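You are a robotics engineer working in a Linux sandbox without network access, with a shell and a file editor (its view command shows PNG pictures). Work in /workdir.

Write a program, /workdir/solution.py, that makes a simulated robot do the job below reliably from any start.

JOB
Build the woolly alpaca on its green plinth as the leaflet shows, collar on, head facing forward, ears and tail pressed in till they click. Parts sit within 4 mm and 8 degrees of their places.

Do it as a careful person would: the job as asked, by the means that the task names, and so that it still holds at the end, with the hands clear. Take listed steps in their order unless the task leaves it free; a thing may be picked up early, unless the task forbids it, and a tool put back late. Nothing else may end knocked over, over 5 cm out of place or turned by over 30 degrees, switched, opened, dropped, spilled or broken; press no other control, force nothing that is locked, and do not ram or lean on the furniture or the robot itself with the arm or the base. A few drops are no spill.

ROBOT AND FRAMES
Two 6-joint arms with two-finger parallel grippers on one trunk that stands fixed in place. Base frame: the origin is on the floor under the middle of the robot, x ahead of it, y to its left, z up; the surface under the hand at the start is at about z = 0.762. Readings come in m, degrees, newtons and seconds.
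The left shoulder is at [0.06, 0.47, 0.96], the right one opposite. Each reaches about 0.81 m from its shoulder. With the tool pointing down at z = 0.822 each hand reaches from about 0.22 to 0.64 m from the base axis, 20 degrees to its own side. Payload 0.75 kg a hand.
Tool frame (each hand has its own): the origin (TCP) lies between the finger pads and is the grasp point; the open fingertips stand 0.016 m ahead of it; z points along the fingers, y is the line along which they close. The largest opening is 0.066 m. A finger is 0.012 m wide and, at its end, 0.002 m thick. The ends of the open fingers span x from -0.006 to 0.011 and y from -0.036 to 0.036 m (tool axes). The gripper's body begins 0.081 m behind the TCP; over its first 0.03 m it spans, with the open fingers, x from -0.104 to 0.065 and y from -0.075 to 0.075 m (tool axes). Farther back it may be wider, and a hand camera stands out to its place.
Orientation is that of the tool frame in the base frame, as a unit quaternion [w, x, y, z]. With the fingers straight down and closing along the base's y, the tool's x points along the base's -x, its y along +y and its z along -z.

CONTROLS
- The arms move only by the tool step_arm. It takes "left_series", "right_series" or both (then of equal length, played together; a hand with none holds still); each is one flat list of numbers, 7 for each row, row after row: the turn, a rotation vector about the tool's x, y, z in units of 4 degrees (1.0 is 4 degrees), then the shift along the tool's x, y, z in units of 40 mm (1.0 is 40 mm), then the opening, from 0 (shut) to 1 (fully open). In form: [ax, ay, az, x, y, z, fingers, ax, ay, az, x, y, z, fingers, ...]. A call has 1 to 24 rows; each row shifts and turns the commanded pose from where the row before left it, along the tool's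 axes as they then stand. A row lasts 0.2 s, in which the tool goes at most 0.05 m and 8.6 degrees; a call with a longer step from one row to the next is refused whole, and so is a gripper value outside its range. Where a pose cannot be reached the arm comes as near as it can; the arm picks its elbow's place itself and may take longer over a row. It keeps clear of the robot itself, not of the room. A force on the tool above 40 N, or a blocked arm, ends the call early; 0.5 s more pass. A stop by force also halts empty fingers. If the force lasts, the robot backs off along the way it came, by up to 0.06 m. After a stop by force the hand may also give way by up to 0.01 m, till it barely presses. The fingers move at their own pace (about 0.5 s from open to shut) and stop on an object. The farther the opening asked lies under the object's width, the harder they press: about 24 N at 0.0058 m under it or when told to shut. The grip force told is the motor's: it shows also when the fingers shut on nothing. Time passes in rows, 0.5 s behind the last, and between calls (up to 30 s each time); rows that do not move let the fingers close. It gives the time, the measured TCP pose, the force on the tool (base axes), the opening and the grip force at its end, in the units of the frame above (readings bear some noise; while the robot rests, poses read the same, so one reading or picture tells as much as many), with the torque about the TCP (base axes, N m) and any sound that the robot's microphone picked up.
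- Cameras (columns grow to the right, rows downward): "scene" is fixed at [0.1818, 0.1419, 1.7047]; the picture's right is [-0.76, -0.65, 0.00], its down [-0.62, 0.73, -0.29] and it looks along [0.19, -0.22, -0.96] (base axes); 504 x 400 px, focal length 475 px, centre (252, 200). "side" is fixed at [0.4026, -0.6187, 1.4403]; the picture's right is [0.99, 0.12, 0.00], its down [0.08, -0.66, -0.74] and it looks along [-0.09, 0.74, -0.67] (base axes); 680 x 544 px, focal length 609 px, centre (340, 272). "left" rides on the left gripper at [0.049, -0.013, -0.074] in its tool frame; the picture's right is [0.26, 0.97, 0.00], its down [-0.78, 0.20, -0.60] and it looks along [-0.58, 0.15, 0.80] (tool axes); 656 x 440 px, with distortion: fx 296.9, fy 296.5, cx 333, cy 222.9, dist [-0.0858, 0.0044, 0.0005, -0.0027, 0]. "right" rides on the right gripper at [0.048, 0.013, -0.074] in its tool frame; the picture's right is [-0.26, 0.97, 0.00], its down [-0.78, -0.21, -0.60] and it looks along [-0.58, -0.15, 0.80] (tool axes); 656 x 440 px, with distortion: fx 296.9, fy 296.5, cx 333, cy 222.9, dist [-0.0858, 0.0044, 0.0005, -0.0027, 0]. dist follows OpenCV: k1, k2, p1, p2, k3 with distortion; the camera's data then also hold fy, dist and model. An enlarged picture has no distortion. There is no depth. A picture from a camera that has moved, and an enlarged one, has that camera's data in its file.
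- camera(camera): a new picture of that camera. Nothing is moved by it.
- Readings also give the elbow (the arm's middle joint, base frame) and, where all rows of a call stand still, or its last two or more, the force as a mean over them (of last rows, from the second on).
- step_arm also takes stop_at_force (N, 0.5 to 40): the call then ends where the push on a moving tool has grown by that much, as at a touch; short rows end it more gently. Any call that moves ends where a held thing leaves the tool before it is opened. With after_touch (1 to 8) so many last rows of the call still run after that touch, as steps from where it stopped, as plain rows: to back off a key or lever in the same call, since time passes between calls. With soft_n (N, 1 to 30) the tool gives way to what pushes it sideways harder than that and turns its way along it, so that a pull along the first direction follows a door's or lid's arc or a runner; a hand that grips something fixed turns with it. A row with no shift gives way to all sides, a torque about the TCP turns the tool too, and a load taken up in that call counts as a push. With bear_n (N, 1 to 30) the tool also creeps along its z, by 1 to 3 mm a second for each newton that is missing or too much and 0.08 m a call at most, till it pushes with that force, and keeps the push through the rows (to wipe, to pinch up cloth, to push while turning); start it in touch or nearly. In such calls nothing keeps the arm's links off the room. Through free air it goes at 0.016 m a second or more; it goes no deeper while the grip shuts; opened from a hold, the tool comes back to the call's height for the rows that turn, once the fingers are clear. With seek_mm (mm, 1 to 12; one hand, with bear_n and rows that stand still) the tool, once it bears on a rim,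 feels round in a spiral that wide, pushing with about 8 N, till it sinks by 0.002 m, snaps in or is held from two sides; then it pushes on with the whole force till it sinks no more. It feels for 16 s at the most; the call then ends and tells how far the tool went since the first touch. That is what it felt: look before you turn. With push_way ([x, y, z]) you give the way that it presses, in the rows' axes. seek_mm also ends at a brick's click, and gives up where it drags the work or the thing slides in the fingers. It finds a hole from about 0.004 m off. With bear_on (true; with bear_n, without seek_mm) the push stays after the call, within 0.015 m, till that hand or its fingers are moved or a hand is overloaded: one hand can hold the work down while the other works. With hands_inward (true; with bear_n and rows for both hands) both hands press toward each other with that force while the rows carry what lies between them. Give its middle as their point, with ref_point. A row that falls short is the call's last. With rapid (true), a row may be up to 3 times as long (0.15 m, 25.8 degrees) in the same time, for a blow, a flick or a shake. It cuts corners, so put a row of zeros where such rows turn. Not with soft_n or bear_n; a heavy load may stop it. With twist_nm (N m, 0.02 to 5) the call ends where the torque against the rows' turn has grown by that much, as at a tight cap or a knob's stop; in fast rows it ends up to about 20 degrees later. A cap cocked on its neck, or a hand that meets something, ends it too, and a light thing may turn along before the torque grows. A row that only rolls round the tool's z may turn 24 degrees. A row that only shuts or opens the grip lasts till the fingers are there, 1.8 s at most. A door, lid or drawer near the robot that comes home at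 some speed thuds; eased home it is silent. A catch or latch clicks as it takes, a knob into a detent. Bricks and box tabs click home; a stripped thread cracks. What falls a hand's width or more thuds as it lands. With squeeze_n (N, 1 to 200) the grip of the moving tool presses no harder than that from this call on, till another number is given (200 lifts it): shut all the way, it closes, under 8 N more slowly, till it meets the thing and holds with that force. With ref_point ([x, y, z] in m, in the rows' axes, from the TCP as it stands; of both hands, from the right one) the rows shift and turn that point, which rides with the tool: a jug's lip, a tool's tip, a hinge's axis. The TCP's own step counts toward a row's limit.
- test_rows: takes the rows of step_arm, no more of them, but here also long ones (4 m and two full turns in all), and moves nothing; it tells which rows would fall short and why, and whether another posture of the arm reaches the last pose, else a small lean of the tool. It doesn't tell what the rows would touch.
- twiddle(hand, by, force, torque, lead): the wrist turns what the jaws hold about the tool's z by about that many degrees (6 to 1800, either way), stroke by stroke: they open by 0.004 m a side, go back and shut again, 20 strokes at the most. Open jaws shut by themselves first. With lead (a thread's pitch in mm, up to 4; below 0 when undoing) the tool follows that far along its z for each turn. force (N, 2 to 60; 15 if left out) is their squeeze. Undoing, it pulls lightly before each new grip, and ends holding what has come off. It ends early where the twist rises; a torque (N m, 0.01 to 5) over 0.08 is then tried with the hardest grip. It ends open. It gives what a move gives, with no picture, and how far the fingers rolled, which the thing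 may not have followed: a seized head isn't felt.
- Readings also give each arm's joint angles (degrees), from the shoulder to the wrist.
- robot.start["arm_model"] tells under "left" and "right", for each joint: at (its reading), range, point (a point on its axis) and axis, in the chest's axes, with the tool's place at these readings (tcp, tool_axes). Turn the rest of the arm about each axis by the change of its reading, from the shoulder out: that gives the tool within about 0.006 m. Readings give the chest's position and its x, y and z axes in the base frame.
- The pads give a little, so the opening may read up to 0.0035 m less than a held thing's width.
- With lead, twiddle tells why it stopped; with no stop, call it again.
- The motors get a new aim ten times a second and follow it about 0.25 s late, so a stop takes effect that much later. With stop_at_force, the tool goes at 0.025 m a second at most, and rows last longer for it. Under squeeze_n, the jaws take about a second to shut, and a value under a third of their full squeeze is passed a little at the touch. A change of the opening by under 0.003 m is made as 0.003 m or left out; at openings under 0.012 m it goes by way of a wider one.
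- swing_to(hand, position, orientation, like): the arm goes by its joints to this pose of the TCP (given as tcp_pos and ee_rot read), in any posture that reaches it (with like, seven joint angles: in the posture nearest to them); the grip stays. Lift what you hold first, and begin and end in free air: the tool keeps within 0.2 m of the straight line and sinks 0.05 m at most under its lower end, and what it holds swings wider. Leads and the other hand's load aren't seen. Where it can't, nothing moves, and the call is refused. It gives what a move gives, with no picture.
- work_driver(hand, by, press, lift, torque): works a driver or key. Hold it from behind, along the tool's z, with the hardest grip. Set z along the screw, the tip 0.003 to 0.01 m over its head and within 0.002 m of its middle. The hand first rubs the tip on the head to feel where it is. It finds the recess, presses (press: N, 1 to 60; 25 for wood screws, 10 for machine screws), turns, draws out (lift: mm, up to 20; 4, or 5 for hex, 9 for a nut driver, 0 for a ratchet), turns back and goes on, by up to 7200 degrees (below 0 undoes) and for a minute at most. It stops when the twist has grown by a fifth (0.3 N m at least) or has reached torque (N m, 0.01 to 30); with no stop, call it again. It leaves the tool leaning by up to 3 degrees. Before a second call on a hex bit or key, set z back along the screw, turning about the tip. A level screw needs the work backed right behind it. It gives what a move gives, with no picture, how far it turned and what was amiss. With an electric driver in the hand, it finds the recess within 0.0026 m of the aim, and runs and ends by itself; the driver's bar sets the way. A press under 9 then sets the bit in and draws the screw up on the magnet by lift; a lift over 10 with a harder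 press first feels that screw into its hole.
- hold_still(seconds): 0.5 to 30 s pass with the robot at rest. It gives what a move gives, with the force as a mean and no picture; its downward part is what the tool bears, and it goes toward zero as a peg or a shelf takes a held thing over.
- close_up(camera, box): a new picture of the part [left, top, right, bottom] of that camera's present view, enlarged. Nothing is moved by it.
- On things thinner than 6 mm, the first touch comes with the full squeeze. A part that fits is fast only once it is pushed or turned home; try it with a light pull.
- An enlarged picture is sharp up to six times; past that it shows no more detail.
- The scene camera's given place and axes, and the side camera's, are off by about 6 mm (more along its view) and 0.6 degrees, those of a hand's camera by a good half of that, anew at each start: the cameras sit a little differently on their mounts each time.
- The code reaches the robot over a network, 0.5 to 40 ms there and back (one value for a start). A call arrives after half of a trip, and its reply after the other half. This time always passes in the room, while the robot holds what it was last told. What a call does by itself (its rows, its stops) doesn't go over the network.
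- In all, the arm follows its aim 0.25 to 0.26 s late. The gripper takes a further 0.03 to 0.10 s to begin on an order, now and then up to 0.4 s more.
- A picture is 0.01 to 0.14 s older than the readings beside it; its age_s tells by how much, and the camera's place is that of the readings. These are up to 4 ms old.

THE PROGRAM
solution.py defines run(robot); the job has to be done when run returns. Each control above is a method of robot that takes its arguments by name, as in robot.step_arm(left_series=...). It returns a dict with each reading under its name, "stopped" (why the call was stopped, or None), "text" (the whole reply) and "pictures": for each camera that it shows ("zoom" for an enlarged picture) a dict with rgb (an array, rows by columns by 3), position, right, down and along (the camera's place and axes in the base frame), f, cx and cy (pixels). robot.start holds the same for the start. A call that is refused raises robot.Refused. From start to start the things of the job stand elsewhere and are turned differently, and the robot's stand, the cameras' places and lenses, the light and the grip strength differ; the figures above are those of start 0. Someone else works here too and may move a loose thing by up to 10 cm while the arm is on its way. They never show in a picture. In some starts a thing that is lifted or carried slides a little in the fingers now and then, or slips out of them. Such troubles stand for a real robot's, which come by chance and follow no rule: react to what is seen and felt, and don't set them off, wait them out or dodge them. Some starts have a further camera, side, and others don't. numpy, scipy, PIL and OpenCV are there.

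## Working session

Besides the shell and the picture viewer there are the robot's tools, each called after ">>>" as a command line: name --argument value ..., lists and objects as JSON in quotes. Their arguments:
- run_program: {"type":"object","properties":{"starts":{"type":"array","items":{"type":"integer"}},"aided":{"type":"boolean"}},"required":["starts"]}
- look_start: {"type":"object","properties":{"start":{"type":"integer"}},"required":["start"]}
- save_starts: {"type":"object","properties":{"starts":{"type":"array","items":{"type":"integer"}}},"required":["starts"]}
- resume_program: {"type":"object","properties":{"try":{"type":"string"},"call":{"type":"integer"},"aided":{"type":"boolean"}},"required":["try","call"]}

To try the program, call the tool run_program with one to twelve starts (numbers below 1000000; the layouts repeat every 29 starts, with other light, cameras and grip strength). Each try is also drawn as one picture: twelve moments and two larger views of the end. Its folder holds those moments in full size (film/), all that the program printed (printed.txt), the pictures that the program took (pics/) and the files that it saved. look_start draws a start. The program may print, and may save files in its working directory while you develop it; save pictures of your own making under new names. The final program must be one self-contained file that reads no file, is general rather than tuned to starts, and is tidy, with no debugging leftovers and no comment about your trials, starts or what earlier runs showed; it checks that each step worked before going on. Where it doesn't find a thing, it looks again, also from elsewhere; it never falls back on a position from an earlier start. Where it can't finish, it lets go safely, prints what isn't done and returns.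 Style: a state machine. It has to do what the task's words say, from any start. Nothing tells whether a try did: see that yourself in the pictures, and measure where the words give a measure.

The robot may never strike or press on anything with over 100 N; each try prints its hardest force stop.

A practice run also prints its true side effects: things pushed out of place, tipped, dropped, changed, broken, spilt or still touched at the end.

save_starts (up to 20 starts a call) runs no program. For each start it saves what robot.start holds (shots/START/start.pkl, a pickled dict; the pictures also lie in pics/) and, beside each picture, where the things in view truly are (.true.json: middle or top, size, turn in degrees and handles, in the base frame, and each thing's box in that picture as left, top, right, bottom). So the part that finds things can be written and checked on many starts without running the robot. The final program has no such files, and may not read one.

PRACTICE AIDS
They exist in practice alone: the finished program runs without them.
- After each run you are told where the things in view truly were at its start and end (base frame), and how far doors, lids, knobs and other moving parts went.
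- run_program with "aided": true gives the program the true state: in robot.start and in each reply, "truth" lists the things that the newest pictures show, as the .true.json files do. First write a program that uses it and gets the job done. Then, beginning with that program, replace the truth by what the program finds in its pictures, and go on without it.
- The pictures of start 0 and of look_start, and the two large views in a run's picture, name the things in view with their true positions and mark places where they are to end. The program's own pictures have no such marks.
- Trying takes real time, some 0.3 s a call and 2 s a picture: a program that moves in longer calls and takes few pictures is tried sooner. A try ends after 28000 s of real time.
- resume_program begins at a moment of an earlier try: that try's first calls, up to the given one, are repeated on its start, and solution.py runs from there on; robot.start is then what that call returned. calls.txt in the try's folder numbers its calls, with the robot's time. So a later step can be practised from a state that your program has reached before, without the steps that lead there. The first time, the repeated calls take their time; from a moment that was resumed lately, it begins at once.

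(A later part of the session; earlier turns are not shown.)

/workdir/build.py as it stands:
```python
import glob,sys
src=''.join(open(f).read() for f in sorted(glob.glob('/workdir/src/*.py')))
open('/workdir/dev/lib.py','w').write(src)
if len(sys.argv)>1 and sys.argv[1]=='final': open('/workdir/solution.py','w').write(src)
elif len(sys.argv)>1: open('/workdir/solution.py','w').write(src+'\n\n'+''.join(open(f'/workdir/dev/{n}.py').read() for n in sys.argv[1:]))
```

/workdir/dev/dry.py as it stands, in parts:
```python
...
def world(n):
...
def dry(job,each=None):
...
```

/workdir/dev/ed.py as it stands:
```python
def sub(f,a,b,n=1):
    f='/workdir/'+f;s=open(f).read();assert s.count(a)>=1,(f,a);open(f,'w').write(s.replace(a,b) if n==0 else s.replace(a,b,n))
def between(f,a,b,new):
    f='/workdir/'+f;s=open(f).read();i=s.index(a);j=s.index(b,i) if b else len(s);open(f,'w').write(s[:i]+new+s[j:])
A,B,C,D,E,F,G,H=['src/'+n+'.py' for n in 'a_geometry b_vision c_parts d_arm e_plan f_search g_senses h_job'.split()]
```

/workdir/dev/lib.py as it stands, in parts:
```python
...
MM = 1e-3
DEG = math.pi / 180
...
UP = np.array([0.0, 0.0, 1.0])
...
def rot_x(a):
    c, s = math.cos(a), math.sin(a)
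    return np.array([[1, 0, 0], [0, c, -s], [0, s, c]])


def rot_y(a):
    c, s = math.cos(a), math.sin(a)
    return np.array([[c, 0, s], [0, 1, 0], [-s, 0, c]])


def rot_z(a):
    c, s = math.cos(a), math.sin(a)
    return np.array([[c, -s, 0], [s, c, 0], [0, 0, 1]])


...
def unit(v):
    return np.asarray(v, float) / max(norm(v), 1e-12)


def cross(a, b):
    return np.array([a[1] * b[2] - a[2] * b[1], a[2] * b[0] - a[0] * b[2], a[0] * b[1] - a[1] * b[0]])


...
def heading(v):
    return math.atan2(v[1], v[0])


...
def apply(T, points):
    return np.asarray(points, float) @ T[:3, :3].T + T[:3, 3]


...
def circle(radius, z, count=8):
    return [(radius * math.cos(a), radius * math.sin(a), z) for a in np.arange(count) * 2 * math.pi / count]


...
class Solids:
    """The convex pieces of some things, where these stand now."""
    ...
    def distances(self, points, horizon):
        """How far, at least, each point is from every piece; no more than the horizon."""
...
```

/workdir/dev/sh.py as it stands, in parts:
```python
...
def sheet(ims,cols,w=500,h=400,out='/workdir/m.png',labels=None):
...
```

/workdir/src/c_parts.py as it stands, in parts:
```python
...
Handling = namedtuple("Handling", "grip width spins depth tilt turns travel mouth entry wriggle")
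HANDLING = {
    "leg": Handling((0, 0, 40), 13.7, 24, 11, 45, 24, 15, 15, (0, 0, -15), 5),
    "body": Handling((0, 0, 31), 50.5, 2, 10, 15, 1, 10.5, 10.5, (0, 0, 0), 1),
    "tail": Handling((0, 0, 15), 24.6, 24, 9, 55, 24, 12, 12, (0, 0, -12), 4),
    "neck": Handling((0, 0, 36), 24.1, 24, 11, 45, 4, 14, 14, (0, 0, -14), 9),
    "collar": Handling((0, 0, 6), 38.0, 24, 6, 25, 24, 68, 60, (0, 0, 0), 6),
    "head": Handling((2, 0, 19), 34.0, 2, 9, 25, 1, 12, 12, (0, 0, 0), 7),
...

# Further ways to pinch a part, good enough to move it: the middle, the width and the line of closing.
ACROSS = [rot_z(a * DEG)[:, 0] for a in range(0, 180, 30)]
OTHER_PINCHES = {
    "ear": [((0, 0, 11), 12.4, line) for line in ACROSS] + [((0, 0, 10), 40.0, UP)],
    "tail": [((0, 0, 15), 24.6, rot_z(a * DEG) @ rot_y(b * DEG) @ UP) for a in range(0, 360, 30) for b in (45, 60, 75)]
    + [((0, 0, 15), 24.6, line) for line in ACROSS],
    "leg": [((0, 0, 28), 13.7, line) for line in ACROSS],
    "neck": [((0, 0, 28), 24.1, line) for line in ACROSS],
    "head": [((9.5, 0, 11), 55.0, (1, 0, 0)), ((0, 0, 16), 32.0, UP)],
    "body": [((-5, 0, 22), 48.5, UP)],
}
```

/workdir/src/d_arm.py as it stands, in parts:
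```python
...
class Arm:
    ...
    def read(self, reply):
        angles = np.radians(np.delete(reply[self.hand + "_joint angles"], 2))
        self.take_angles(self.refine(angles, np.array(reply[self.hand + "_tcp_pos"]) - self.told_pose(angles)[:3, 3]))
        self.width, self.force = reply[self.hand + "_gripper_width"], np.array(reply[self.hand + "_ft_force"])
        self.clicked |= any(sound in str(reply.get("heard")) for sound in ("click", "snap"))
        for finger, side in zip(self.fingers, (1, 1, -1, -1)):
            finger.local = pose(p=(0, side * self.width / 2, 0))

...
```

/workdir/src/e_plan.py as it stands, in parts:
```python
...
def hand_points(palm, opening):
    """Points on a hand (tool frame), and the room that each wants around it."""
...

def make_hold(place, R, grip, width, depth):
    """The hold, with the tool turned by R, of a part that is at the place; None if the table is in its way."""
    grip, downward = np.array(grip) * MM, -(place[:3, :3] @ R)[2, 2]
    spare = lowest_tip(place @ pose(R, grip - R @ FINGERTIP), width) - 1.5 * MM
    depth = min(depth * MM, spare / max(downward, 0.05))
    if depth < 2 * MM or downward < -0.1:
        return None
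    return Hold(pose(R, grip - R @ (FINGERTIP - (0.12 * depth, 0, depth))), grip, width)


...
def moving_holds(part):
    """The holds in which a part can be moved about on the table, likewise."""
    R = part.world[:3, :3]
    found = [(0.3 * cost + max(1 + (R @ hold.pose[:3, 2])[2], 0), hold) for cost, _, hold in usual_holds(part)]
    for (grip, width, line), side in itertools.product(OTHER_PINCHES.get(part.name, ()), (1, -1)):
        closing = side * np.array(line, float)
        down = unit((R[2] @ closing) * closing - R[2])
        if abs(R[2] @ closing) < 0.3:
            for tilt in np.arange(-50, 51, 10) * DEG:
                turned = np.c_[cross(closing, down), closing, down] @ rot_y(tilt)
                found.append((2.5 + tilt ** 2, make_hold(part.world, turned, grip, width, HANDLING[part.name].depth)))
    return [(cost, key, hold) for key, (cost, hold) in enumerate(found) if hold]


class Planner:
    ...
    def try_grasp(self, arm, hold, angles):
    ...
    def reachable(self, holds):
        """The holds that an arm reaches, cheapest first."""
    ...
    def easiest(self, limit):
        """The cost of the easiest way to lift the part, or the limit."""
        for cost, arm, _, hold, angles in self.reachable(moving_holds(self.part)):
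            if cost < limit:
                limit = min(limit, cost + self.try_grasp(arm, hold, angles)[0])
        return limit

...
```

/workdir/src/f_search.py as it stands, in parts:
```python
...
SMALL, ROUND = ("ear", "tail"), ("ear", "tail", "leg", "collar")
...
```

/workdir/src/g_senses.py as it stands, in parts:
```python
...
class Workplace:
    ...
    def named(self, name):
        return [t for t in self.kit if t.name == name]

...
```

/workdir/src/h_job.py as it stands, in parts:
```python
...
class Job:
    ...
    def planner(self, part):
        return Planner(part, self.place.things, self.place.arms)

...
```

```bash
sleep 60; cat /tmp/d1.txt /tmp/d2.txt; cat /workdir/src/b_vision.py
```

```text
0 GIVE_UP X leg:l leg:l leg:l leg:l body:r X S X S X S X S X S X S X S 150s
1 INSPECT leg:l leg:l leg:l leg:l body:l tail:r[2.4] neck:l collar:l head:l[1.1] ear:r ear:r 21s
2 INSPECT X F ear:l>T leg:l leg:l leg:l leg:l body:l tail:r neck:r collar:l head:r>T head:l ear:l ear:r[1.9] 44s
missing leaflet
3 INSPECT leg:l leg:l leg:l leg:l body:l tail:l neck:l collar:l head:r>T head:r ear:r ear:r 22s
4 INSPECT leg:r leg:l leg:l leg:l body:l tail:r neck:r collar:r head:l ear:r ear:l 17s
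missing leaflet
5 INSPECT leg:l leg:l leg:l leg:l body:r tail:r[1.7] neck:l collar:r head:r ear:r ear:l 18s
missing leaflet
6 INSPECT X leg:r leg:l leg:l leg:l body:r tail:l neck:l F ear:r>T(end)[1.5] collar:r head:r ear:r ear:r[1.7] 82s
7 INSPECT leg:l leg:l leg:l leg:l body:r tail:r neck:r collar:r head:r ear:r ear:r 22s
missing leaflet
8 INSPECT X F head:l>T leg:r leg:r leg:l leg:l body:r tail:r neck:r collar:r head:r ear:r ear:r 34s
9 INSPECT leg:l leg:l leg:l leg:l body:l tail:r neck:r ear:r>T[1.1] collar:r head:r ear:r ear:l 28s
10 INSPECT leg:r leg:l leg:l leg:l body:l tail:r neck:r collar:r head:l>T head:r ear:r ear:r 24s
missing leaflet
11 INSPECT leg:r leg:r leg:l leg:l body:l[1.4] tail:r[1.0] neck:r collar:r head:r ear:l ear:l 24s
missing leaflet
12 INSPECT leg:r leg:r leg:l leg:l body:r tail:r neck:r collar:r head:r ear:l ear:r[1.3] 24s
13 INSPECT X F ear:r>T leg:l leg:l leg:l leg:l body:r tail:l>T tail:l neck:r collar:l head:r ear:l ear:r 47s
14 INSPECT leg:l leg:l leg:l leg:l body:l tail:r[1.5] neck:l collar:l head:r>T head:l ear:r ear:l[1.4] 20s
missing leaflet
15 INSPECT leg:l leg:l leg:l leg:l body:l tail:l neck:r collar:r head:r[2.2] ear:r ear:l 30s
16 INSPECT leg:l leg:l leg:l leg:l body:r tail:r neck:r collar:l head:l>T head:r ear:r ear:r 24s
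17 INSPECT leg:l leg:l leg:l leg:l body:r tail:r[2.4] neck:r collar:r head:l>T head:r ear:r ear:l 22s
18 INSPECT X F collar:r>T leg:l leg:l leg:l leg:l body:l tail:r neck:l collar:r head:r ear:r ear:l 45s
19 INSPECT leg:l leg:l leg:l leg:l body:l tail:r neck:r collar:r head:r ear:r ear:r 16s
missing leaflet
20 GIVE_UP X leg:l leg:l leg:l leg:l body:l tail:r neck:r collar:l head:r>T head:l ear:r X S X S X S X S X S X S X S 140s
missing leaflet
21 GIVE_UP X leg:l leg:l leg:l leg:l body:l tail:l neck:r collar:l head:l ear:r>T(end)[1.2] ear:l X S X S X S X S X S X S X S 108s
22 INSPECT leg:l leg:l leg:l leg:l body:l tail:r[1.1] neck:l collar:r head:l ear:r ear:r 18s
23 INSPECT leg:l leg:l leg:l leg:l body:l tail:r neck:l collar:l head:l ear:r ear:l>T(end) ear:l 25s
missing leaflet
24 INSPECT leg:l leg:l leg:l leg:l body:l tail:r neck:r collar:l head:r ear:l ear:l 12s
25 INSPECT leg:l leg:l leg:l leg:l body:l tail:r[1.4] neck:r collar:r head:r ear:r[1.2] ear:r[2.4] 31s
missing leaflet
26 GIVE_UP X leg:l leg:l leg:l leg:l body:l tail:r neck:r X S X S X S X S X S X S X S 76s
missing leaflet
27 INSPECT leg:l leg:r leg:l leg:l body:l[2.2] tail:r neck:r collar:l head:l ear:r ear:r 17s
28 INSPECT leg:l leg:l leg:l leg:l body:l tail:r neck:r collar:r head:r ear:r>T ear:r ear:r[2.0] 26s


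# ----------------------------------------------------------------------------------------------
# Fitting shapes to pictures
# ----------------------------------------------------------------------------------------------

Samples = namedtuple("Samples", "points tangents cues tolerances")
SHAPE_ERROR = spread(0.12, 0.2)


def project(lens, T, points):
    """Pixels and depths of points (base frame) for a camera at T."""
    local = (np.reshape(points, (-1, 3)) - T[:3, 3]) @ T[:3, :3]
    flat = local[:, :2] / np.maximum(local[:, 2:], 1e-3)
    if "dist" in lens:
        k1, k2, p1, p2 = lens["dist"][:4]
        x, y = flat.T
        r2 = np.minimum(x * x + y * y, 3.0)
        gain = 1 + k1 * r2 + k2 * r2 * r2
        flat = np.c_[x * gain + 2 * p1 * x * y + p2 * (r2 + 2 * x * x),
                     y * gain + 2 * p2 * x * y + p1 * (r2 + 2 * y * y)]
    return flat * (lens["f"], lens.get("fy", lens["f"])) + (lens["cx"] - 0.5, lens["cy"] - 0.5), local[:, 2]


def edge_field(colours):
    """For each pixel, how much of an edge it is (0 to 200), and in which of 16 directions."""
    dx, dy = (cv2.Sobel(colours, cv2.CV_32F, *order, scale=0.125) for order in ((1, 0), (0, 1)))
    xx, xy, yy, total = (cv2.transform(v, np.ones((1, 3), np.float32)) for v in (dx * dx, dx * dy, dy * dy, colours))
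    size, angle = cv2.cartToPolar(xx - yy, 2 * xy)
    size, level = np.sqrt(size), cv2.blur(total, (7, 7)) / 1.73 + 40
    strength = np.clip(((size - 0.6 * cv2.blur(size, (9, 9))) / level - 0.003) / 0.012, 0, 1)
    return np.array([strength * 200, angle * (8 / math.pi) % 16], np.uint8)


class Shot:
    """One picture, with the frame of the camera that took it."""

    def __init__(self, picture, camera):
        self.camera, self.rgb = camera, np.ascontiguousarray(picture["rgb"])
        self.lens, self.focal = {k: v for k, v in picture.items() if k != "rgb"}, picture["f"]
        self.size = np.array(self.rgb.shape[1::-1])
        self.smooth = cv2.GaussianBlur(self.rgb.astype(np.float32), (0, 0), 0.9)

    def project(self, points):
        return project(self.lens, self.camera.world, points)

    def shows(self, points, margin=3):
        pixels, depth = self.project(points)
        return (depth > 0.02) & (pixels > margin).all(1) & (pixels < self.size - 1 - margin).all(1)

    def colours(self, pixels):
        grid = np.asarray(pixels, np.float32)
        return cv2.remap(self.smooth, grid, None, cv2.INTER_LINEAR, borderMode=cv2.BORDER_REPLICATE)

    @cached_property
    def edge_maps(self):
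        """At half size, how plainly an edge runs in each of eight directions."""
        strength, sector = np.concatenate([edge_field(self.smooth[max(top - 8, 0):top + 208])[:, 8 * (top > 0):][:, :200]
                                           for top in range(0, self.size[1], 200)], axis=1)
        maps = []
        for k in range(8):
            gain = np.zeros(256, np.uint8)
            gain[(2 * k + np.arange(-2, 2)) % 16] = 170, 255, 255, 170
            found = cv2.dilate(cv2.multiply(strength, cv2.LUT(sector, gain), scale=1 / 255), np.ones((3, 3)))
            maps.append(cv2.GaussianBlur(cv2.resize(found, None, fx=0.5, fy=0.5, interpolation=cv2.INTER_AREA),
                                         (0, 0), 0.7))
        clutter = (np.sum(maps, axis=0, dtype=np.uint16) // 12).astype(np.uint8)
        return np.array([cv2.subtract(found, clutter) for found in maps])

    @cached_property
    def tint_maps(self):
        """At half size, where the picture is white, wooden, green and red. The wood tells the colour cast."""
        logs = np.log(cv2.resize(self.smooth, None, fx=0.5, fy=0.5, interpolation=cv2.INTER_AREA) + 4)
        level, red, blue = logs[..., 1], logs[..., 0] - logs[..., 1], logs[..., 2] - logs[..., 1]
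        wood = (red > 0.06) & (red < 0.45) & (blue - red < -0.35)
        if wood.mean() > 0.05:
            red, blue = red + 0.21 - np.median(red[wood]), blue - 0.33 - np.median(blue[wood])
        bright = level > (np.median(level[wood]) if wood.any() else 4.8) - 0.25
        return 200 * np.array([(np.abs(red) < 0.25) & (blue - red > -0.25) & bright,
                               (red > 0.05) & (red < 0.5) & (blue - red < -0.38),
                               (red < -0.2) & (blue < -0.15), red > 0.6], np.uint8)

    def on_level(self, pixels, z):
        """The points at height z that an undistorted picture shows at the pixels."""
        C = self.camera.world
        flat = (np.reshape(pixels, (-1, 2)) + 0.5 - (self.lens["cx"], self.lens["cy"])) / self.focal
        rays = np.c_[flat, np.ones(len(flat))] @ C[:3, :3].T
        return C[:3, 3] + rays * ((z - C[2, 3]) / np.minimum(rays[:, 2:], -0.05))

    def normals(self, points, tangents):
        """Pixels of edge points, their depths, and the edges' normals in the picture."""
        pixels, depth = self.project(points)
        along = self.project(points + 1e-4 * tangents)[0] - pixels
        along /= np.maximum(np.linalg.norm(along, axis=1, keepdims=True), 1e-12)
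        return pixels, depth, np.c_[-along[:, 1], along[:, 0]]


def edge_samples(shot, thing, solids, spacing=5.0, most=220, margin=3):
    """Points on the thing's edges that the shot should show, in the thing's own frame.

    Vague edges get fewer. The tangents run so that the normal in the picture points out of the outline."""
    T, eye = thing.world, shot.camera.world[:3, 3]
    edges = thing.shape.edges
    to_eye = apply(inverse(T), eye) - edges[:, :3]
    to_eye /= np.linalg.norm(to_eye, axis=1, keepdims=True)
    first, second = (np.einsum("ij,ij->i", to_eye, edges[:, k:k + 3]) for k in (6, 9))
    rim = (first > 0) != (second > 0)
    seen = rim | ((edges[:, 12] > 0) & (np.minimum(first, second) > 0.12))
    edges, flip = edges[seen], (rim & (first > 0))[seen]
    span = edges[:, 3:6] - edges[:, :3]
    depth = max(norm(eye - T[:3, 3]), 0.04)
    lengths = np.linalg.norm(np.cross(span, to_eye[seen]), axis=1) * shot.focal / depth
    lengths *= np.minimum(0.45 * MM / edges[:, 14], 1)
    ends = np.cumsum(lengths)
    if not len(ends):
        return Samples(np.zeros((0, 3)), np.zeros((0, 3)), np.zeros(0, int), np.zeros(0))
    step = max(min(spacing, 1.1 * MM * shot.focal / depth), ends[-1] / (2 * most))
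    marks = np.arange(step / 2, ends[-1], step)
    k = np.searchsorted(ends, marks)
    points = edges[k, 3:6] - span[k] * ((ends[k] - marks) / lengths[k])[:, None]
    tangents = span[k] / np.linalg.norm(span[k], axis=1, keepdims=True) * np.where(flip[k], -1, 1)[:, None]
    keep = np.nonzero(shot.shows(apply(T, points), margin))[0]
    lifted = apply(T, points[keep] + np.outer(edges[k[keep], 12] == 2, UP) * 1.2 * MM)
    keep = keep[~solids.hide(lifted, eye)]
    if len(keep) > most:
        keep = keep[np.linspace(0, len(keep) - 1, most).astype(int)]
    return Samples(points[keep], tangents[keep], edges[k[keep], 13].astype(int), edges[k[keep], 14])


def edge_candidates(shot, pixels, normals, cues, reach, keep=4):
    """The strongest edges across each sample: their offsets in pixels and their merits (0 to 1)."""
    steps = np.arange(-reach - 2, reach + 3, dtype=np.float32)
    line = pixels[:, None] + steps[None, :, None] * normals[:, None]
    along = 1.3 * np.c_[normals[:, 1], -normals[:, 0]][:, None]
    before, middle, after = (shot.colours(line + k * along) for k in (-1, 0, 1))
    colour = (before + middle + after) / 3
    slope = (colour[:, 2:] - colour[:, :-2]) / 2
    colour = colour[:, 1:-1]
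    level = np.sqrt((colour * colour).sum(2))
    size = np.sqrt((slope * slope).sum(2))
    aslant = np.sqrt(((after - before)[:, 1:-1] ** 2).sum(2)) / 2.6
    brighter = (slope * colour).sum(2) / (level + 1e-3)
    hue = np.sqrt(np.maximum(size * size - brighter * brighter, 0))
    strength = np.choose(cues[:, None], [np.hypot(size, 2 * hue), 5 * hue, brighter]) * (aslant < 0.6 * size)
    strength = (strength / (level + 40))[:, 1:-1]
    low, peak, high = size[:, :-2], size[:, 1:-1], size[:, 2:]
    merit = np.where((peak > low) & (peak >= high), np.clip((strength - 0.008) / 0.04, 0, None), 0)
    offsets = steps[2:-2] + 0.5 * (low - high) / np.minimum(low - 2 * peak + high, -1e-6)
    best = np.argsort(-merit, axis=1)[:, :keep]
    merit = np.take_along_axis(merit, best, 1)
    return np.take_along_axis(offsets, best, 1), merit / (0.5 + merit)


def direction_bins(normals):
    return np.round(np.arctan2(normals[:, 1], normals[:, 0]) * (8 / math.pi)).astype(int) % 8


def slide(maps, layers, pixels, low, high):
    """The mean of maps[layer] at the pixels (half size), for each shift from low to high."""
    height, width = maps.shape[1:]
    total = np.zeros((high[1] - low[1] + 1, high[0] - low[0] + 1), np.uint16)
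    for layer, (x, y) in zip(layers, (np.round(pixels / 2 - 0.25).astype(int) + low).tolist()):
        x0, y0, x1, y1 = max(x, 0), max(y, 0), min(x + total.shape[1], width), min(y + total.shape[0], height)
        if x0 < x1 and y0 < y1:
            total[y0 - y:y1 - y, x0 - x:x1 - x] += maps[layer, y0:y1, x0:x1]
    return total.astype(np.float32) / (200 * max(len(pixels), 1))


class Match:
    """The samples of one thing in one shot, with the edges found near them."""

    def __init__(self, shot, thing, solids):
        self.shot, self.thing = shot, thing
        self.samples = edge_samples(shot, thing, solids)
        self.count = len(self.samples.points)
        T = thing.world
        self.pixels, depth, self.normals = shot.normals(apply(T, self.samples.points),
                                                        self.samples.tangents @ T[:3, :3].T)
        self.sigma = np.hypot(0.4, self.samples.tolerances * shot.focal / np.maximum(depth, 0.02))
        self.offsets = self.merits = None
        self.agree, self.blur = 0.0, 0.5

    def search(self, reach):
        self.offsets, self.merits = edge_candidates(self.shot, self.pixels, self.normals, self.samples.cues, reach)

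    def jacobian(self):
        """How far each sample has moved across its edge, and how it moves with a twist of the thing."""
        T, C = self.thing.world, self.shot.camera.world
        points = apply(T, self.samples.points)
        pixels, depth = self.shot.project(points)
        across = self.normals @ C[:3, :2].T
        slant = np.einsum("ij,ij->i", across, points - C[:3, 3]) / depth
        gradient = (across - slant[:, None] * C[:3, 2]) * (self.shot.focal / depth)[:, None]
        moved = np.einsum("ij,ij->i", pixels - self.pixels, self.normals)
        return moved, np.hstack([gradient, np.cross(points - T[:3, 3], gradient)])

    def pull(self):
        """Information and gradient for a twist of the thing; each sample is drawn to the edges near it."""
        moved, jacobian = self.jacobian()
        gaps = self.offsets - moved[:, None]
        draw = self.merits * np.exp(-0.5 * (gaps / np.hypot(1.5 * self.sigma, self.blur)[:, None]) ** 2)
        total = draw.sum(1)
        self.agree = float(np.mean(np.minimum(total / 0.3, 1)))
        weights = min(0.3, 14 / self.count) / (total + 0.08) / (self.sigma ** 2 + 0.25 * self.blur ** 2)
        information = jacobian.T @ (jacobian * (weights * total)[:, None])
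        soften = np.linalg.inv(np.eye(6) + information @ SHAPE_ERROR)
        return soften @ information, soften @ (jacobian.T @ (weights * (draw * gaps).sum(1)))


class Belief:
    """The joint uncertainty of all frames whose place is estimated."""

    def __init__(self):
        self.slots, self.covariance = {}, np.zeros((0, 0))

    def restart(self, frame, covariance):
        if frame not in self.slots:
            self.slots[frame] = np.arange(6) + len(self.covariance)
            self.covariance = np.pad(self.covariance, (0, 6))
        self.fade(frame, 0.0, covariance)

    def fade(self, frame, keep, covariance):
        """Keeps that share of the frame's error, and adds a new one."""
        slot = self.slots[frame]
        self.covariance[slot] *= keep
        self.covariance[:, slot] *= keep
        self.covariance[np.ix_(slot, slot)] += covariance

    def loosen(self, frame, covariance):
        self.fade(frame, 1.0, covariance)


class Fit:
    """Moves things and cameras, as far as the belief lets them, till the things' edges lie on the shots'.

    It ends by keep(), which the belief learns from, or by undo()."""

    def __init__(self, belief, shots, things, blockers, only=None):
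        self.belief, self.shots, self.things, self.blockers = belief, shots, things, blockers
        chains = [f for leaf in things + [s.camera for s in shots] for f in leaf.chain()]
        self.frames = only or [f for f in dict.fromkeys(chains) if f in belief.slots]
        self.states = [f.state() for f in self.frames]
        self.slots = np.concatenate([belief.slots[f] for f in self.frames])
        self.prior = belief.covariance[np.ix_(self.slots, self.slots)]
        self.change = np.zeros(len(self.slots))
        self.information, self.drive = np.zeros_like(self.prior), np.zeros_like(self.change)
        self.matches = []

    def jump(self, change):
        self.change = change
        for k, (frame, state) in enumerate(zip(self.frames, self.states)):
            frame.displace(state, change[6 * k:6 * k + 6])

    def resume(self):
        """Goes on from wherever the frames have been put meanwhile."""
        self.change = np.concatenate([f.change_from(state) for f, state in zip(self.frames, self.states)])
        return self

    def sample(self):
        solids = Solids(self.blockers)
        self.matches = [m for m in (Match(s, t, solids) for s in self.shots for t in self.things) if m.count >= 5]
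        for match in self.matches:
            moved, moving, origin = match.thing.chain(), match.shot.camera.chain(), match.thing.world[:3, 3]
            signs = [(f in moved) - (f in moving) for f in self.frames]
            match.lever = np.hstack([sign * f.lever(origin) if sign else np.zeros((6, 6))
                                     for f, sign in zip(self.frames, signs)])

    def step(self, gain=1.0):
        self.information = np.zeros_like(self.prior)
        gradient = np.zeros_like(self.change)
        for match in self.matches:
            information, pull = match.pull()
            self.information += gain * match.lever.T @ information @ match.lever
            gradient += gain * match.lever.T @ pull
        self.drive = np.linalg.solve(np.eye(len(gradient)) + self.information @ self.prior,
                                     gradient + self.information @ self.change)
        self.jump(self.prior @ self.drive)

    def doubt(self, match):
        """How far, in pixels, the match's edges may be from where the belief had them."""
        jacobian = match.jacobian()[1]
        return math.sqrt(np.mean(np.sum(jacobian @ (match.lever @ self.prior @ match.lever.T) * jacobian, axis=1)))

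    def lock_on(self, span):
        """Takes up the common shift in the first shot, up to span pixels, that suits the things best."""
        self.sample()
        self.matches = [m for m in self.matches if m.shot is self.shots[0]]
        if not self.matches:
            return self
        pixels, normals = np.vstack([m.pixels for m in self.matches]), np.vstack([m.normals for m in self.matches])
        some, half = slice(None, None, 1 + len(pixels) // 300), int(span / 2) + 1
        score = slide(self.shots[0].edge_maps, direction_bins(normals[some]), pixels[some], (-half,) * 2, (half,) * 2)
        steps = np.arange(-half, half + 1) / half
        shift = 2.0 * (np.array(cv2.minMaxLoc(score * (1 - 0.15 * np.add.outer(steps ** 2, steps ** 2)))[3]) - half)
        for match in self.matches:
            match.offsets, match.merits, match.blur = (match.normals @ shift)[:, None], np.ones((match.count, 1)), 1e3
        self.step(1e5)
        return self

    def run(self, widest=9.0):
        """Draws in from blurs of at most widest pixels."""
        self.sample()
        blurs = {(m.shot, m.thing): min(max(self.doubt(m), 1.5), widest) for m in self.matches}
        while True:
            last = max(blurs.values(), default=0) <= 2.0
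            for match in self.matches:
                match.blur = blurs.get((match.shot, match.thing), 1.5)
                match.search(int(2 * match.blur + 2))
            for _ in range(4 if last else 3):
                self.step()
                for match in self.matches:
                    match.blur = max(0.68 * match.blur, 0.5)
            if last:
                return self
            blurs = {key: max(0.36 * blur, 1.5) for key, blur in blurs.items()}
            self.sample()

    def seen(self, thing=None):
        return sum(m.count for m in self.matches if thing in (None, m.thing))

    def agreement(self, thing=None):
        return sum(m.agree * m.count for m in self.matches if thing in (None, m.thing)) / (self.seen(thing) + 3)

    def strain(self):
        """The squared distance from the belief, in standard deviations."""
        return float(self.change @ self.drive)

    def undo(self):
        self.jump(np.zeros_like(self.change))

    def keep(self):
        belief = self.belief
        shared = belief.covariance[:, self.slots]
        change = shared @ self.drive
        for frame, slot in belief.slots.items():
            if frame not in self.frames:
                frame.displace(frame.state(), change[slot])
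        gain = np.linalg.solve(np.eye(len(self.slots)) + self.information @ self.prior, self.information)
        covariance = belief.covariance - shared @ gain @ shared.T
        belief.covariance = (covariance + covariance.T) / 2
```

```bash
cd /workdir && cat > dev/top.py <<'EOF'
def topview(w,centre=(0.42,0),half=0.24,px=520,extra=()):
    im=np.full((px,px,3),235,np.uint8);s=px/(2*half)
    P=lambda p:np.c_[(centre[1]-p[:,1])*s+px/2,(centre[0]-p[:,0])*s+px/2]
    items=[(apply(t.world,pc.facets.reshape(-1,3)),t.name) for t in w.things for pc in t.shape.pieces]
    col={'plinth':(80,160,80),'ear':(0,120,255),'tail':(255,200,200),'collar':(0,0,255),'head':(200,100,200),'neck':(200,200,0),'body':(255,255,255),'leg':(60,110,160)}
    for pts,n in sorted(items,key=lambda i:i[0][:,2].max()):
        h=cv2.convexHull(P(pts).astype(np.int32));cv2.fillConvexPoly(im,h,col.get(n,(150,190,210)));cv2.polylines(im,[h],True,(0,0,0))
    for pts in extra:
        for p in P(pts): cv2.circle(im,tuple(p.astype(int)),1,(255,0,0),-1)
    return im
EOF
cat > /tmp/a.py <<'EOF'
import sys;sys.argv=sys.argv[:1]
exec(open('/workdir/dev/dry.py').read());exec(open('/workdir/dev/top.py').read())
ims=[]
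L=(0,20,21,26,6,23,9,14)
for n in L:
    job,w=world(n);ims.append(topview(w,half=.24,px=480))
sheet(ims,4,480,480,labels=L)
EOF
python3 /tmp/a.py
```

```text
missing leaflet
missing leaflet
missing leaflet
missing leaflet
```

View /workdir/m.png

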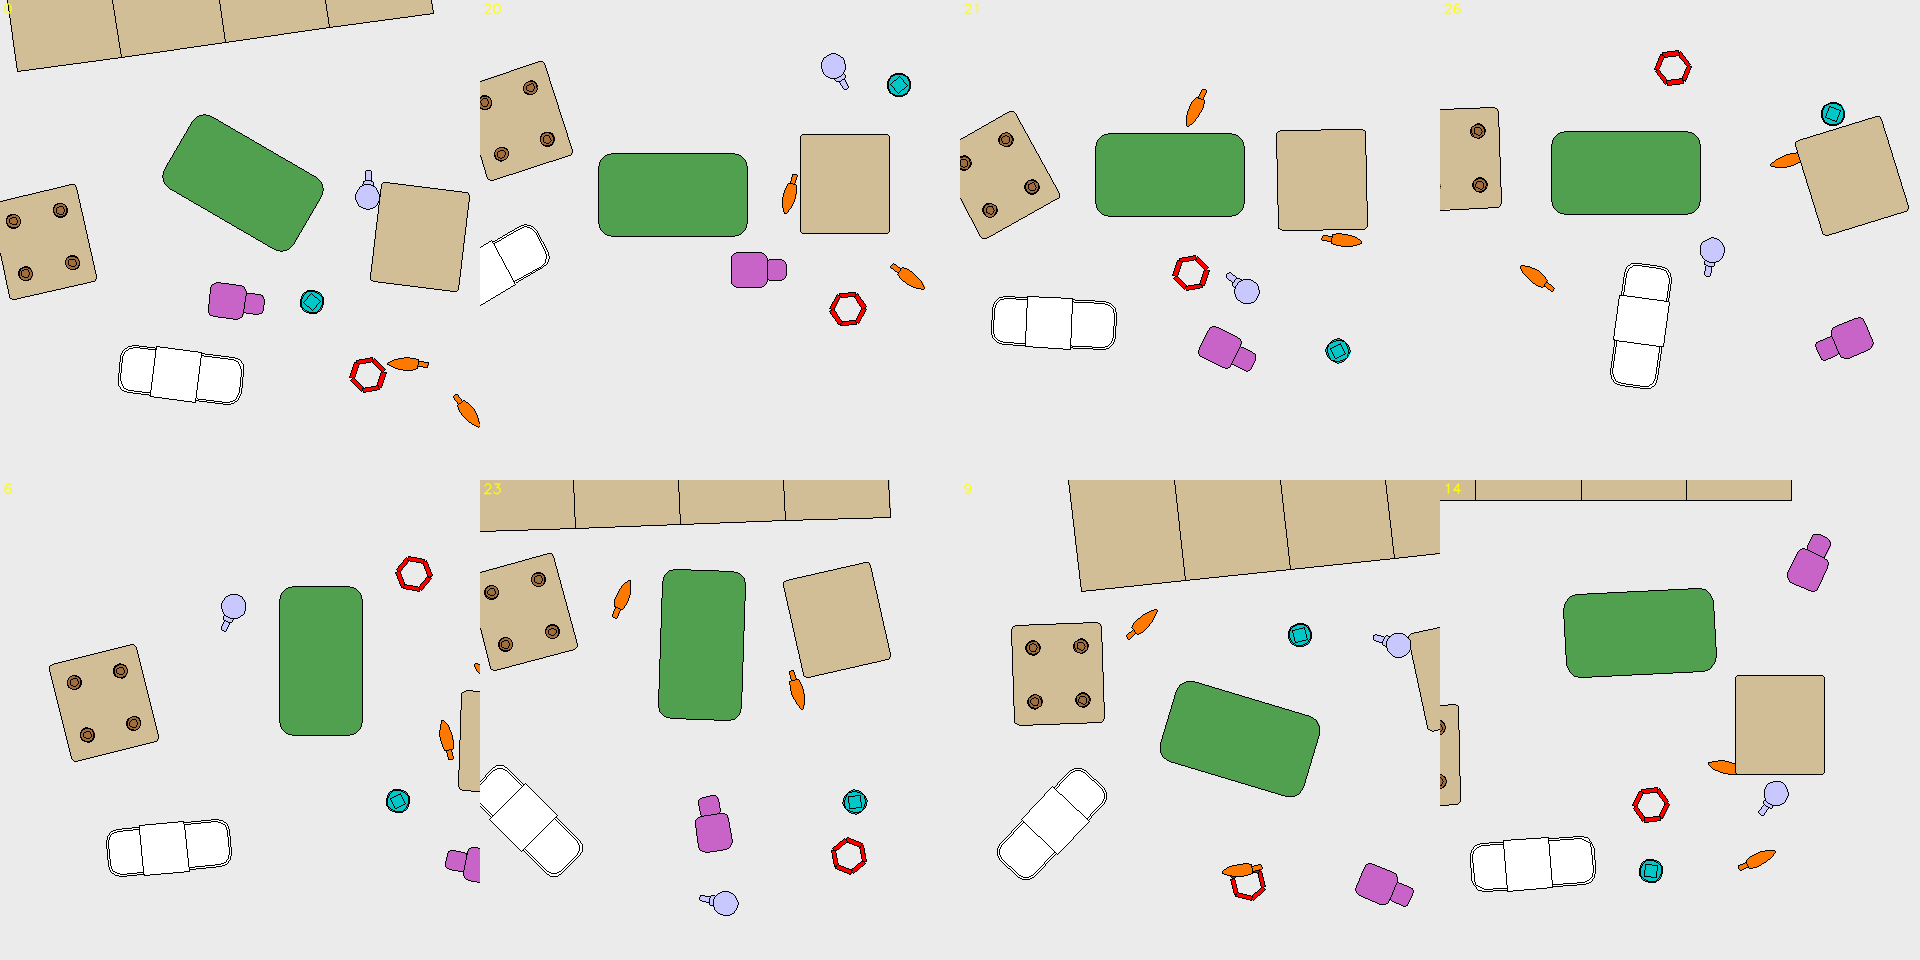

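```bash
cd /workdir && cat > /tmp/a.py <<'EOF'
import sys;sys.argv=sys.argv[:1]
exec(open('/workdir/dev/dry.py').read());exec(open('/workdir/dev/top.py').read())
job,w=world(26);p=w.named('collar')[0];print(p.world[:3,3])
P=job.planner(p);print(P.easiest(16));H=moving_holds(p);print(len(H))
H=P.reachable(H);print(len(H))
for c,arm,k,hold,ang in H[:20]:
    T=p.world@hold.pose;o=(hold.width+9)*MM
    pts,wanted=hand_points(arm.tool.shape,round(o,3));W=apply(T,pts)
    print('%.1f'%c,arm.hand,hold.width,'tilt %.0f'%(math.acos(-T[2,2])/DEG),np.degrees(ang).round(),'%.1f'%P.try_grasp(arm,hold,ang)[0],[(t.name,round((Solids([t]).distances(W,.02)-wanted).min()/MM,1)) for t in w.things if (Solids([t]).distances(W,.02)-wanted).min()<.003])
for n in range(29):
    job,w=world(n)
    print(n,[(t.name,round(job.planner(t).easiest(16),1)) for t in w.things if t.name in HANDLING and t.name!='leg'])
EOF
python3 /tmp/a.py | grep -v missing
```

```text
[0.59 0.01 0.76]
16
216
0
0 [('body', np.float64(0.0)), ('head', np.float64(0.2)), ('collar', np.float64(0.1)), ('neck', np.float64(0.2)), ('tail', 16), ('ear', np.float64(0.1)), ('ear', np.float64(0.9))]
1 [('body', np.float64(0.1)), ('head', np.float64(0.1)), ('collar', np.float64(0.1)), ('neck', np.float64(0.2)), ('tail', np.float64(3.1)), ('ear', np.float64(0.4)), ('ear', np.float64(0.3))]
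2 [('body', np.float64(0.0)), ('head', np.float64(0.1)), ('collar', np.float64(0.1)), ('neck', np.float64(0.2)), ('tail', np.float64(0.1)), ('ear', np.float64(1.1)), ('ear', np.float64(2.9))]
3 [('body', np.float64(0.1)), ('head', np.float64(0.2)), ('collar', np.float64(0.2)), ('neck', np.float64(0.2)), ('tail', np.float64(0.7)), ('ear', np.float64(0.2)), ('ear', np.float64(0.1))]
4 [('body', np.float64(0.0)), ('head', np.float64(0.1)), ('collar', np.float64(0.1)), ('neck', np.float64(0.2)), ('tail', np.float64(0.1)), ('ear', np.float64(0.2)), ('ear', np.float64(0.5))]
5 [('body', np.float64(0.0)), ('head', np.float64(1.0)), ('collar', np.float64(0.1)), ('neck', np.float64(0.2)), ('tail', np.float64(1.9)), ('ear', np.float64(0.5)), ('ear', np.float64(0.2))]
6 [('body', np.float64(0.0)), ('head', np.float64(0.1)), ('collar', np.float64(0.1)), ('neck', np.float64(0.2)), ('tail', np.float64(0.8)), ('ear', 16), ('ear', np.float64(1.7))]
7 [('body', np.float64(0.0)), ('head', np.float64(0.1)), ('collar', np.float64(0.1)), ('neck', np.float64(0.2)), ('tail', np.float64(1.0)), ('ear', np.float64(0.2)), ('ear', np.float64(0.6))]
8 [('body', np.float64(0.0)), ('head', np.float64(0.5)), ('collar', np.float64(0.1)), ('neck', np.float64(0.2)), ('tail', np.float64(0.1)), ('ear', np.float64(0.1)), ('ear', np.float64(0.3))]
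9 [('body', np.float64(0.0)), ('head', np.float64(0.2)), ('collar', np.float64(0.1)), ('neck', np.float64(0.2)), ('tail', np.float64(0.2)), ('ear', np.float64(0.6)), ('ear', np.float64(0.7))]
10 [('body', np.float64(0.1)), ('head', np.float64(0.1)), ('collar', np.float64(0.1)), ('neck', np.float64(0.2)), ('tail', np.float64(0.2)), ('ear', np.float64(0.2)), ('ear', np.float64(0.4))]
11 [('body', np.float64(0.1)), ('head', np.float64(0.1)), ('collar', np.float64(0.2)), ('neck', np.float64(0.2)), ('tail', np.float64(0.4)), ('ear', np.float64(0.9)), ('ear', np.float64(0.1))]
12 [('body', np.float64(0.0)), ('head', np.float64(0.6)), ('collar', np.float64(0.1)), ('neck', np.float64(0.3)), ('tail', np.float64(0.1)), ('ear', np.float64(0.6)), ('ear', np.float64(0.8))]
13 [('body', np.float64(0.1)), ('head', np.float64(0.1)), ('collar', np.float64(0.1)), ('neck', np.float64(0.2)), ('tail', np.float64(1.0)), ('ear', np.float64(1.6)), ('ear', np.float64(1.0))]
14 [('body', np.float64(0.0)), ('head', np.float64(0.2)), ('collar', np.float64(0.1)), ('neck', np.float64(0.2)), ('tail', np.float64(2.1)), ('ear', np.float64(0.2)), ('ear', np.float64(1.6))]
15 [('body', np.float64(0.1)), ('head', np.float64(0.1)), ('collar', np.float64(0.1)), ('neck', np.float64(0.2)), ('tail', np.float64(0.8)), ('ear', np.float64(0.1)), ('ear', np.float64(0.1))]
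16 [('body', np.float64(0.1)), ('head', np.float64(0.4)), ('collar', np.float64(0.1)), ('neck', np.float64(0.3)), ('tail', np.float64(0.1)), ('ear', np.float64(0.2)), ('ear', np.float64(0.1))]
17 [('body', np.float64(0.0)), ('head', np.float64(0.1)), ('collar', np.float64(0.1)), ('neck', np.float64(0.3)), ('tail', np.float64(2.1)), ('ear', np.float64(1.0)), ('ear', np.float64(0.6))]
18 [('body', np.float64(0.0)), ('head', np.float64(0.1)), ('collar', np.float64(0.1)), ('neck', np.float64(0.2)), ('tail', np.float64(0.1)), ('ear', np.float64(0.1)), ('ear', np.float64(0.4))]
19 [('body', np.float64(0.1)), ('head', np.float64(0.1)), ('collar', np.float64(0.1)), ('neck', np.float64(0.3)), ('tail', np.float64(0.2)), ('ear', np.float64(0.1)), ('ear', np.float64(0.2))]
20 [('body', np.float64(0.0)), ('head', np.float64(0.5)), ('collar', np.float64(0.1)), ('neck', np.float64(0.2)), ('tail', np.float64(1.7)), ('ear', np.float64(0.2)), ('ear', 16)]
21 [('body', np.float64(0.0)), ('head', np.float64(0.1)), ('collar', np.float64(0.1)), ('neck', np.float64(0.2)), ('tail', np.float64(0.6)), ('ear', np.float64(5.1)), ('ear', 16)]
22 [('body', np.float64(0.0)), ('head', np.float64(0.1)), ('collar', np.float64(0.1)), ('neck', np.float64(0.2)), ('tail', np.float64(1.2)), ('ear', 16), ('ear', np.float64(0.5))]
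23 [('body', np.float64(0.1)), ('head', np.float64(0.1)), ('collar', np.float64(0.1)), ('neck', np.float64(0.2)), ('tail', np.float64(0.8)), ('ear', np.float64(0.8)), ('ear', np.float64(2.4))]
24 [('body', np.float64(0.1)), ('head', np.float64(0.1)), ('collar', np.float64(0.2)), ('neck', np.float64(0.2)), ('tail', np.float64(0.4)), ('ear', np.float64(0.1)), ('ear', np.float64(2.7))]
25 [('body', np.float64(0.0)), ('head', np.float64(0.2)), ('collar', np.float64(0.1)), ('neck', np.float64(0.2)), ('tail', np.float64(1.7)), ('ear', np.float64(0.1)), ('ear', np.float64(1.5))]
26 [('body', np.float64(0.1)), ('head', np.float64(0.2)), ('collar', 16), ('neck', np.float64(0.2)), ('tail', np.float64(0.1)), ('ear', np.float64(0.3)), ('ear', np.float64(0.3))]
27 [('body', np.float64(0.0)), ('head', np.float64(0.2)), ('collar', np.float64(0.1)), ('neck', np.float64(0.2)), ('tail', np.float64(0.1)), ('ear', np.float64(0.1)), ('ear', np.float64(0.2))]
28 [('body', np.float64(0.0)), ('head', np.float64(0.2)), ('collar', np.float64(0.1)), ('neck', np.float64(0.3)), ('tail', np.float64(0.2)), ('ear', np.float64(0.7)), ('ear', np.float64(0.1))]
```

```bash
cd /workdir && cat > /tmp/e4.py <<'EOF'
exec(open('/workdir/dev/ed.py').read())
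between(C,'# Further ways to pinch',None,'''# Further ways to pinch a part, good enough to move it: the middle, the width and the line of closing.
# A round part that lies is taken with its x pointing up.
OTHER_PINCHES = {
    "ear": [((0, 0, 11), 12.4, (0, 1, 0)), ((0, 0, 21), 9.8, (0, 1, 0))]
    + [((0, y, 10), 40.0, rot_x(a * DEG) @ UP) for y, a in ((0, 0), (3, 0), (-3, 0), (2, 9), (2, -9), (-2, 9), (-2, -9))],
    "tail": [((0, 0, 15), 24.6, rot_z(a * DEG) @ rot_y(b * DEG) @ UP)
             for a in range(0, 360, 20) for b in (38, 48, 60, 75)] + [((0, 0, 15), 24.6, (0, 1, 0))],
    "leg": [((0, 0, 28), 13.7, (0, 1, 0))],
    "neck": [((0, 0, 28), 24.1, (0, 1, 0))],
    "head": [((9.5, 0, 11), 55.0, (1, 0, 0)), ((0, 0, 16), 32.0, UP)],
    "body": [((-5, 0, 22), 48.5, UP)],
}
''')
sub(C,'"collar": Handling((0, 0, 6), 38.0, 24, 6,','"collar": Handling((0, 0, 8), 38.0, 24, 8,')
sub(E,'''def make_hold(place, R, grip, width, depth):
    """The hold, with the tool turned by R, of a part that is at the place; None if the table is in its way."""''','''def make_hold(place, R, grip, width, depth, least=2.0):
    """The hold, with the tool turned by R, of a part that is at the place; None if the table keeps the fingertips
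    from reaching the least depth."""''')
sub(E,'if depth < 2 * MM or','if depth < least * MM or')
between(E,'    for (grip, width, line), side in itertools.product(OTHER','    return [(cost, key, hold) for key','''    level = rot_z(heading(R[2]) * (part.name in ROUND + ("neck",) and abs(R[2, 2]) < 0.98))
    for (grip, width, line), side in itertools.product(OTHER_PINCHES.get(part.name, ()), (1, -1)):
        closing, depth = side * level @ line, HANDLING[part.name].depth
        down = unit((R[2] @ closing) * closing - R[2])
        for tilt in np.arange(-50, 51, 10) * DEG if abs(R[2] @ closing) < 0.3 else ():
            turned = np.c_[cross(closing, down), closing, down] @ rot_y(tilt)
            found.append((2.5 + tilt ** 2, make_hold(part.world, turned, level @ grip, width, depth, 0.5)))
''')
EOF
python3 /tmp/e4.py
cat > /tmp/a.py <<'EOF'
import sys;sys.argv=sys.argv[:1]
exec(open('/workdir/dev/dry.py').read());exec(open('/workdir/dev/top.py').read())
def why(job,p,N=8):
    w=job.place;P=job.planner(p);H=P.reachable(moving_holds(p));out=[]
    for c,arm,k,hold,ang in H:
        T=p.world@hold.pose;o=(hold.width+5)*MM
        pts,wanted=hand_points(arm.tool.shape,round(o,3));W=apply(T,pts)
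        g={t.name+str(i):(Solids([t]).distances(W,.02)-wanted).min()/MM for i,t in enumerate(w.things)}
        out.append((min(g.values()),'%.1f'%c,arm.hand,hold.width,(hold.grip/MM).round(),'tilt %.0f'%(math.acos(-T[2,2])/DEG),'%.1f'%P.try_grasp(arm,hold,ang)[0],{k:round(float(v),1) for k,v in g.items() if v<2}))
    for o in sorted(out,key=lambda o:-o[0])[:N]: print('   ',*o[1:])
for n in (0,6,20,21,22,26):
    job,w=world(n)
    for t in w.things:
        if t.name in HANDLING and t.name!='leg':
            t0=time.time();e=job.planner(t).easiest(16)
            if e>4: print(n,t.name,round(e,1),'%.1fs'%(time.time()-t0));why(job,t,5)
EOF
python3 /tmp/a.py | grep -v missing
```

```text
21 ear 16 0.2s
    2.8 left 12.4 [ 0.  0. 11.] tilt 30 inf {'plinth0': -1.0}
    0.6 left 12.4 [ 0.  0. 13.] tilt 30 inf {'plinth0': -2.8}
    3.1 left 12.4 [ 0.  0. 11.] tilt 40 inf {'plinth0': -3.5}
    2.8 left 9.8 [ 0.  0. 21.] tilt 30 inf {'plinth0': -4.2}
    2.9 left 12.4 [ 0.  0. 11.] tilt 30 inf {'plinth0': -4.8}
22 ear 16 1.0s
    3.7 right 9.8 [ 0.  0. 21.] tilt 50 inf {'collar6': -0.8}
    2.8 right 40.0 [-0. -3. 10.] tilt 20 inf {'head4': -0.2, 'collar6': -0.9}
    2.8 right 40.0 [-0. -2. 10.] tilt 20 inf {'head4': -0.4, 'collar6': -0.9}
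    3.7 right 9.8 [ 0.  0. 21.] tilt 40 inf {'collar6': -0.9, 'neck7': -0.5}
    3.5 right 9.8 [ 0.  0. 21.] tilt 30 inf {'collar6': -0.9, 'neck7': -0.8, 'ear9': 1.8}
```

```bash
cd /workdir && cat > /tmp/e4.py <<'EOF'
exec(open('/workdir/dev/ed.py').read())
sub(C,'''[((0, 0, 11), 12.4, (0, 1, 0)), ((0, 0, 21), 9.8, (0, 1, 0))]''','''[((0, 0, z), width, (0, 1, 0)) for z, width in ((11, 12.4), (4, 12.0), (21, 11.0))]''')
sub(E,'np.arange(-50, 51, 10) * DEG if','np.arange(-48, 49, 6) * DEG if')
EOF
python3 /tmp/e4.py; python3 /tmp/a.py | grep -v missing;  (python3 dev/dry.py 0 20 > /tmp/d1.txt 2>&1 & python3 dev/dry.py 21 26 6 > /tmp/d2.txt 2>&1; wait); cat /tmp/d1.txt /tmp/d2.txt
```

```text
21 ear 4.6 0.3s
    2.9 left 12.0 [0. 0. 4.] tilt 30 1.7 {'plinth0': 1.7}
    3.0 left 12.0 [0. 0. 4.] tilt 36 inf {'plinth0': 0.1}
    2.8 left 12.4 [ 0.  0. 11.] tilt 30 inf {'plinth0': -1.0}
    3.2 left 12.0 [0. 0. 4.] tilt 42 inf {'plinth0': -1.3}
    3.0 left 12.4 [ 0.  0. 11.] tilt 36 inf {'plinth0': -2.4}
22 ear 16 1.7s
    3.1 left 12.0 [0. 0. 4.] tilt 36 inf {'head4': -0.5, 'neck7': 0.6}
    3.1 right 12.0 [0. 0. 4.] tilt 36 inf {'head4': -0.5, 'neck7': 0.6}
    2.9 right 40.0 [-0. -3. 10.] tilt 24 inf {'head4': -0.9, 'collar6': -0.2}
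    3.6 right 11.0 [ 0.  0. 21.] tilt 42 inf {'collar6': -0.9, 'neck7': 0.1}
    2.7 right 12.0 [0. 0. 4.] tilt 24 inf {'head4': -1.0, 'neck7': -0.6}
0 INSPECT leg:l leg:l leg:l leg:l body:r tail:r>T[1.8] tail:r neck:l collar:r head:l>T head:r ear:r ear:r 29s
missing leaflet
20 INSPECT X F ear:l>T(end) leg:l leg:l leg:l leg:l body:l tail:r neck:r collar:l head:r>T head:l ear:l ear:r 47s
missing leaflet
21 INSPECT X F ear:l>T[1.7] leg:l leg:l leg:l leg:l body:l tail:l neck:r collar:l head:l ear:r ear:r>T(end) ear:l 41s
missing leaflet
26 INSPECT X F collar:l>T leg:l leg:l leg:l leg:l body:l tail:r neck:r collar:l head:l ear:l ear:r[1.5] 36s
missing leaflet
6 INSPECT leg:r leg:l leg:l leg:l body:r tail:l neck:l collar:r head:r ear:r[1.7] ear:r>T(end) ear:l 18s
```

```bash
cd /workdir && cp -r src old/src_017 && python3 build.py tools && cat dev/s.sh
```

```text
#!/bin/bash
# summary of a run:  s.sh 015 [pattern]
for d in $(ls -d /workdir/runs/$1_start* | sort -V); do python3 - $d <<'P'
import sys,re
d=sys.argv[1];o=[]
for l in open(d+'/trace.txt'):
    m=re.match(r'\[(\d+)\] (.*)',l)
    if not m: o.append(l.strip()[:150]);continue
    n,t=m.groups();w=t.split()
    if w[0]=='PLAN': o.append('|%s %s%s%s'%(n,w[1],w[2][0].upper(),'>T' if w[4]=='table' else ''))
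    elif w[0]=='RESULT': o.append(('ok' if w[2]=='True' else 'BAD')+('' if w[-1]=='0' else 'm'+w[-1]))
    elif w[0]=='==' and w[1] in('SURVEY','RECOVER','GIVE_UP','INSPECT') and n!='0': o.append(w[1][:4]+n)
    elif w[0] in('HALTED','REFUSED','CRASH'): o.append(t[:70])
    elif w[0]=='REPLY': o.append(w[1] if w[2]=='None' else t[:80])
    elif w[0] in('locate','lock') and 'False' in t and 'no-'+w[1] not in o[-4:]: o.append('no-'+w[1])
    elif w[0]=='END': o.append('END%s w%d c%d'%(n,float(w[2]),float(w[4])))
print(d.split('/')[-1],' '.join(o))
P
cat $d/printed.txt | head -3
done
```

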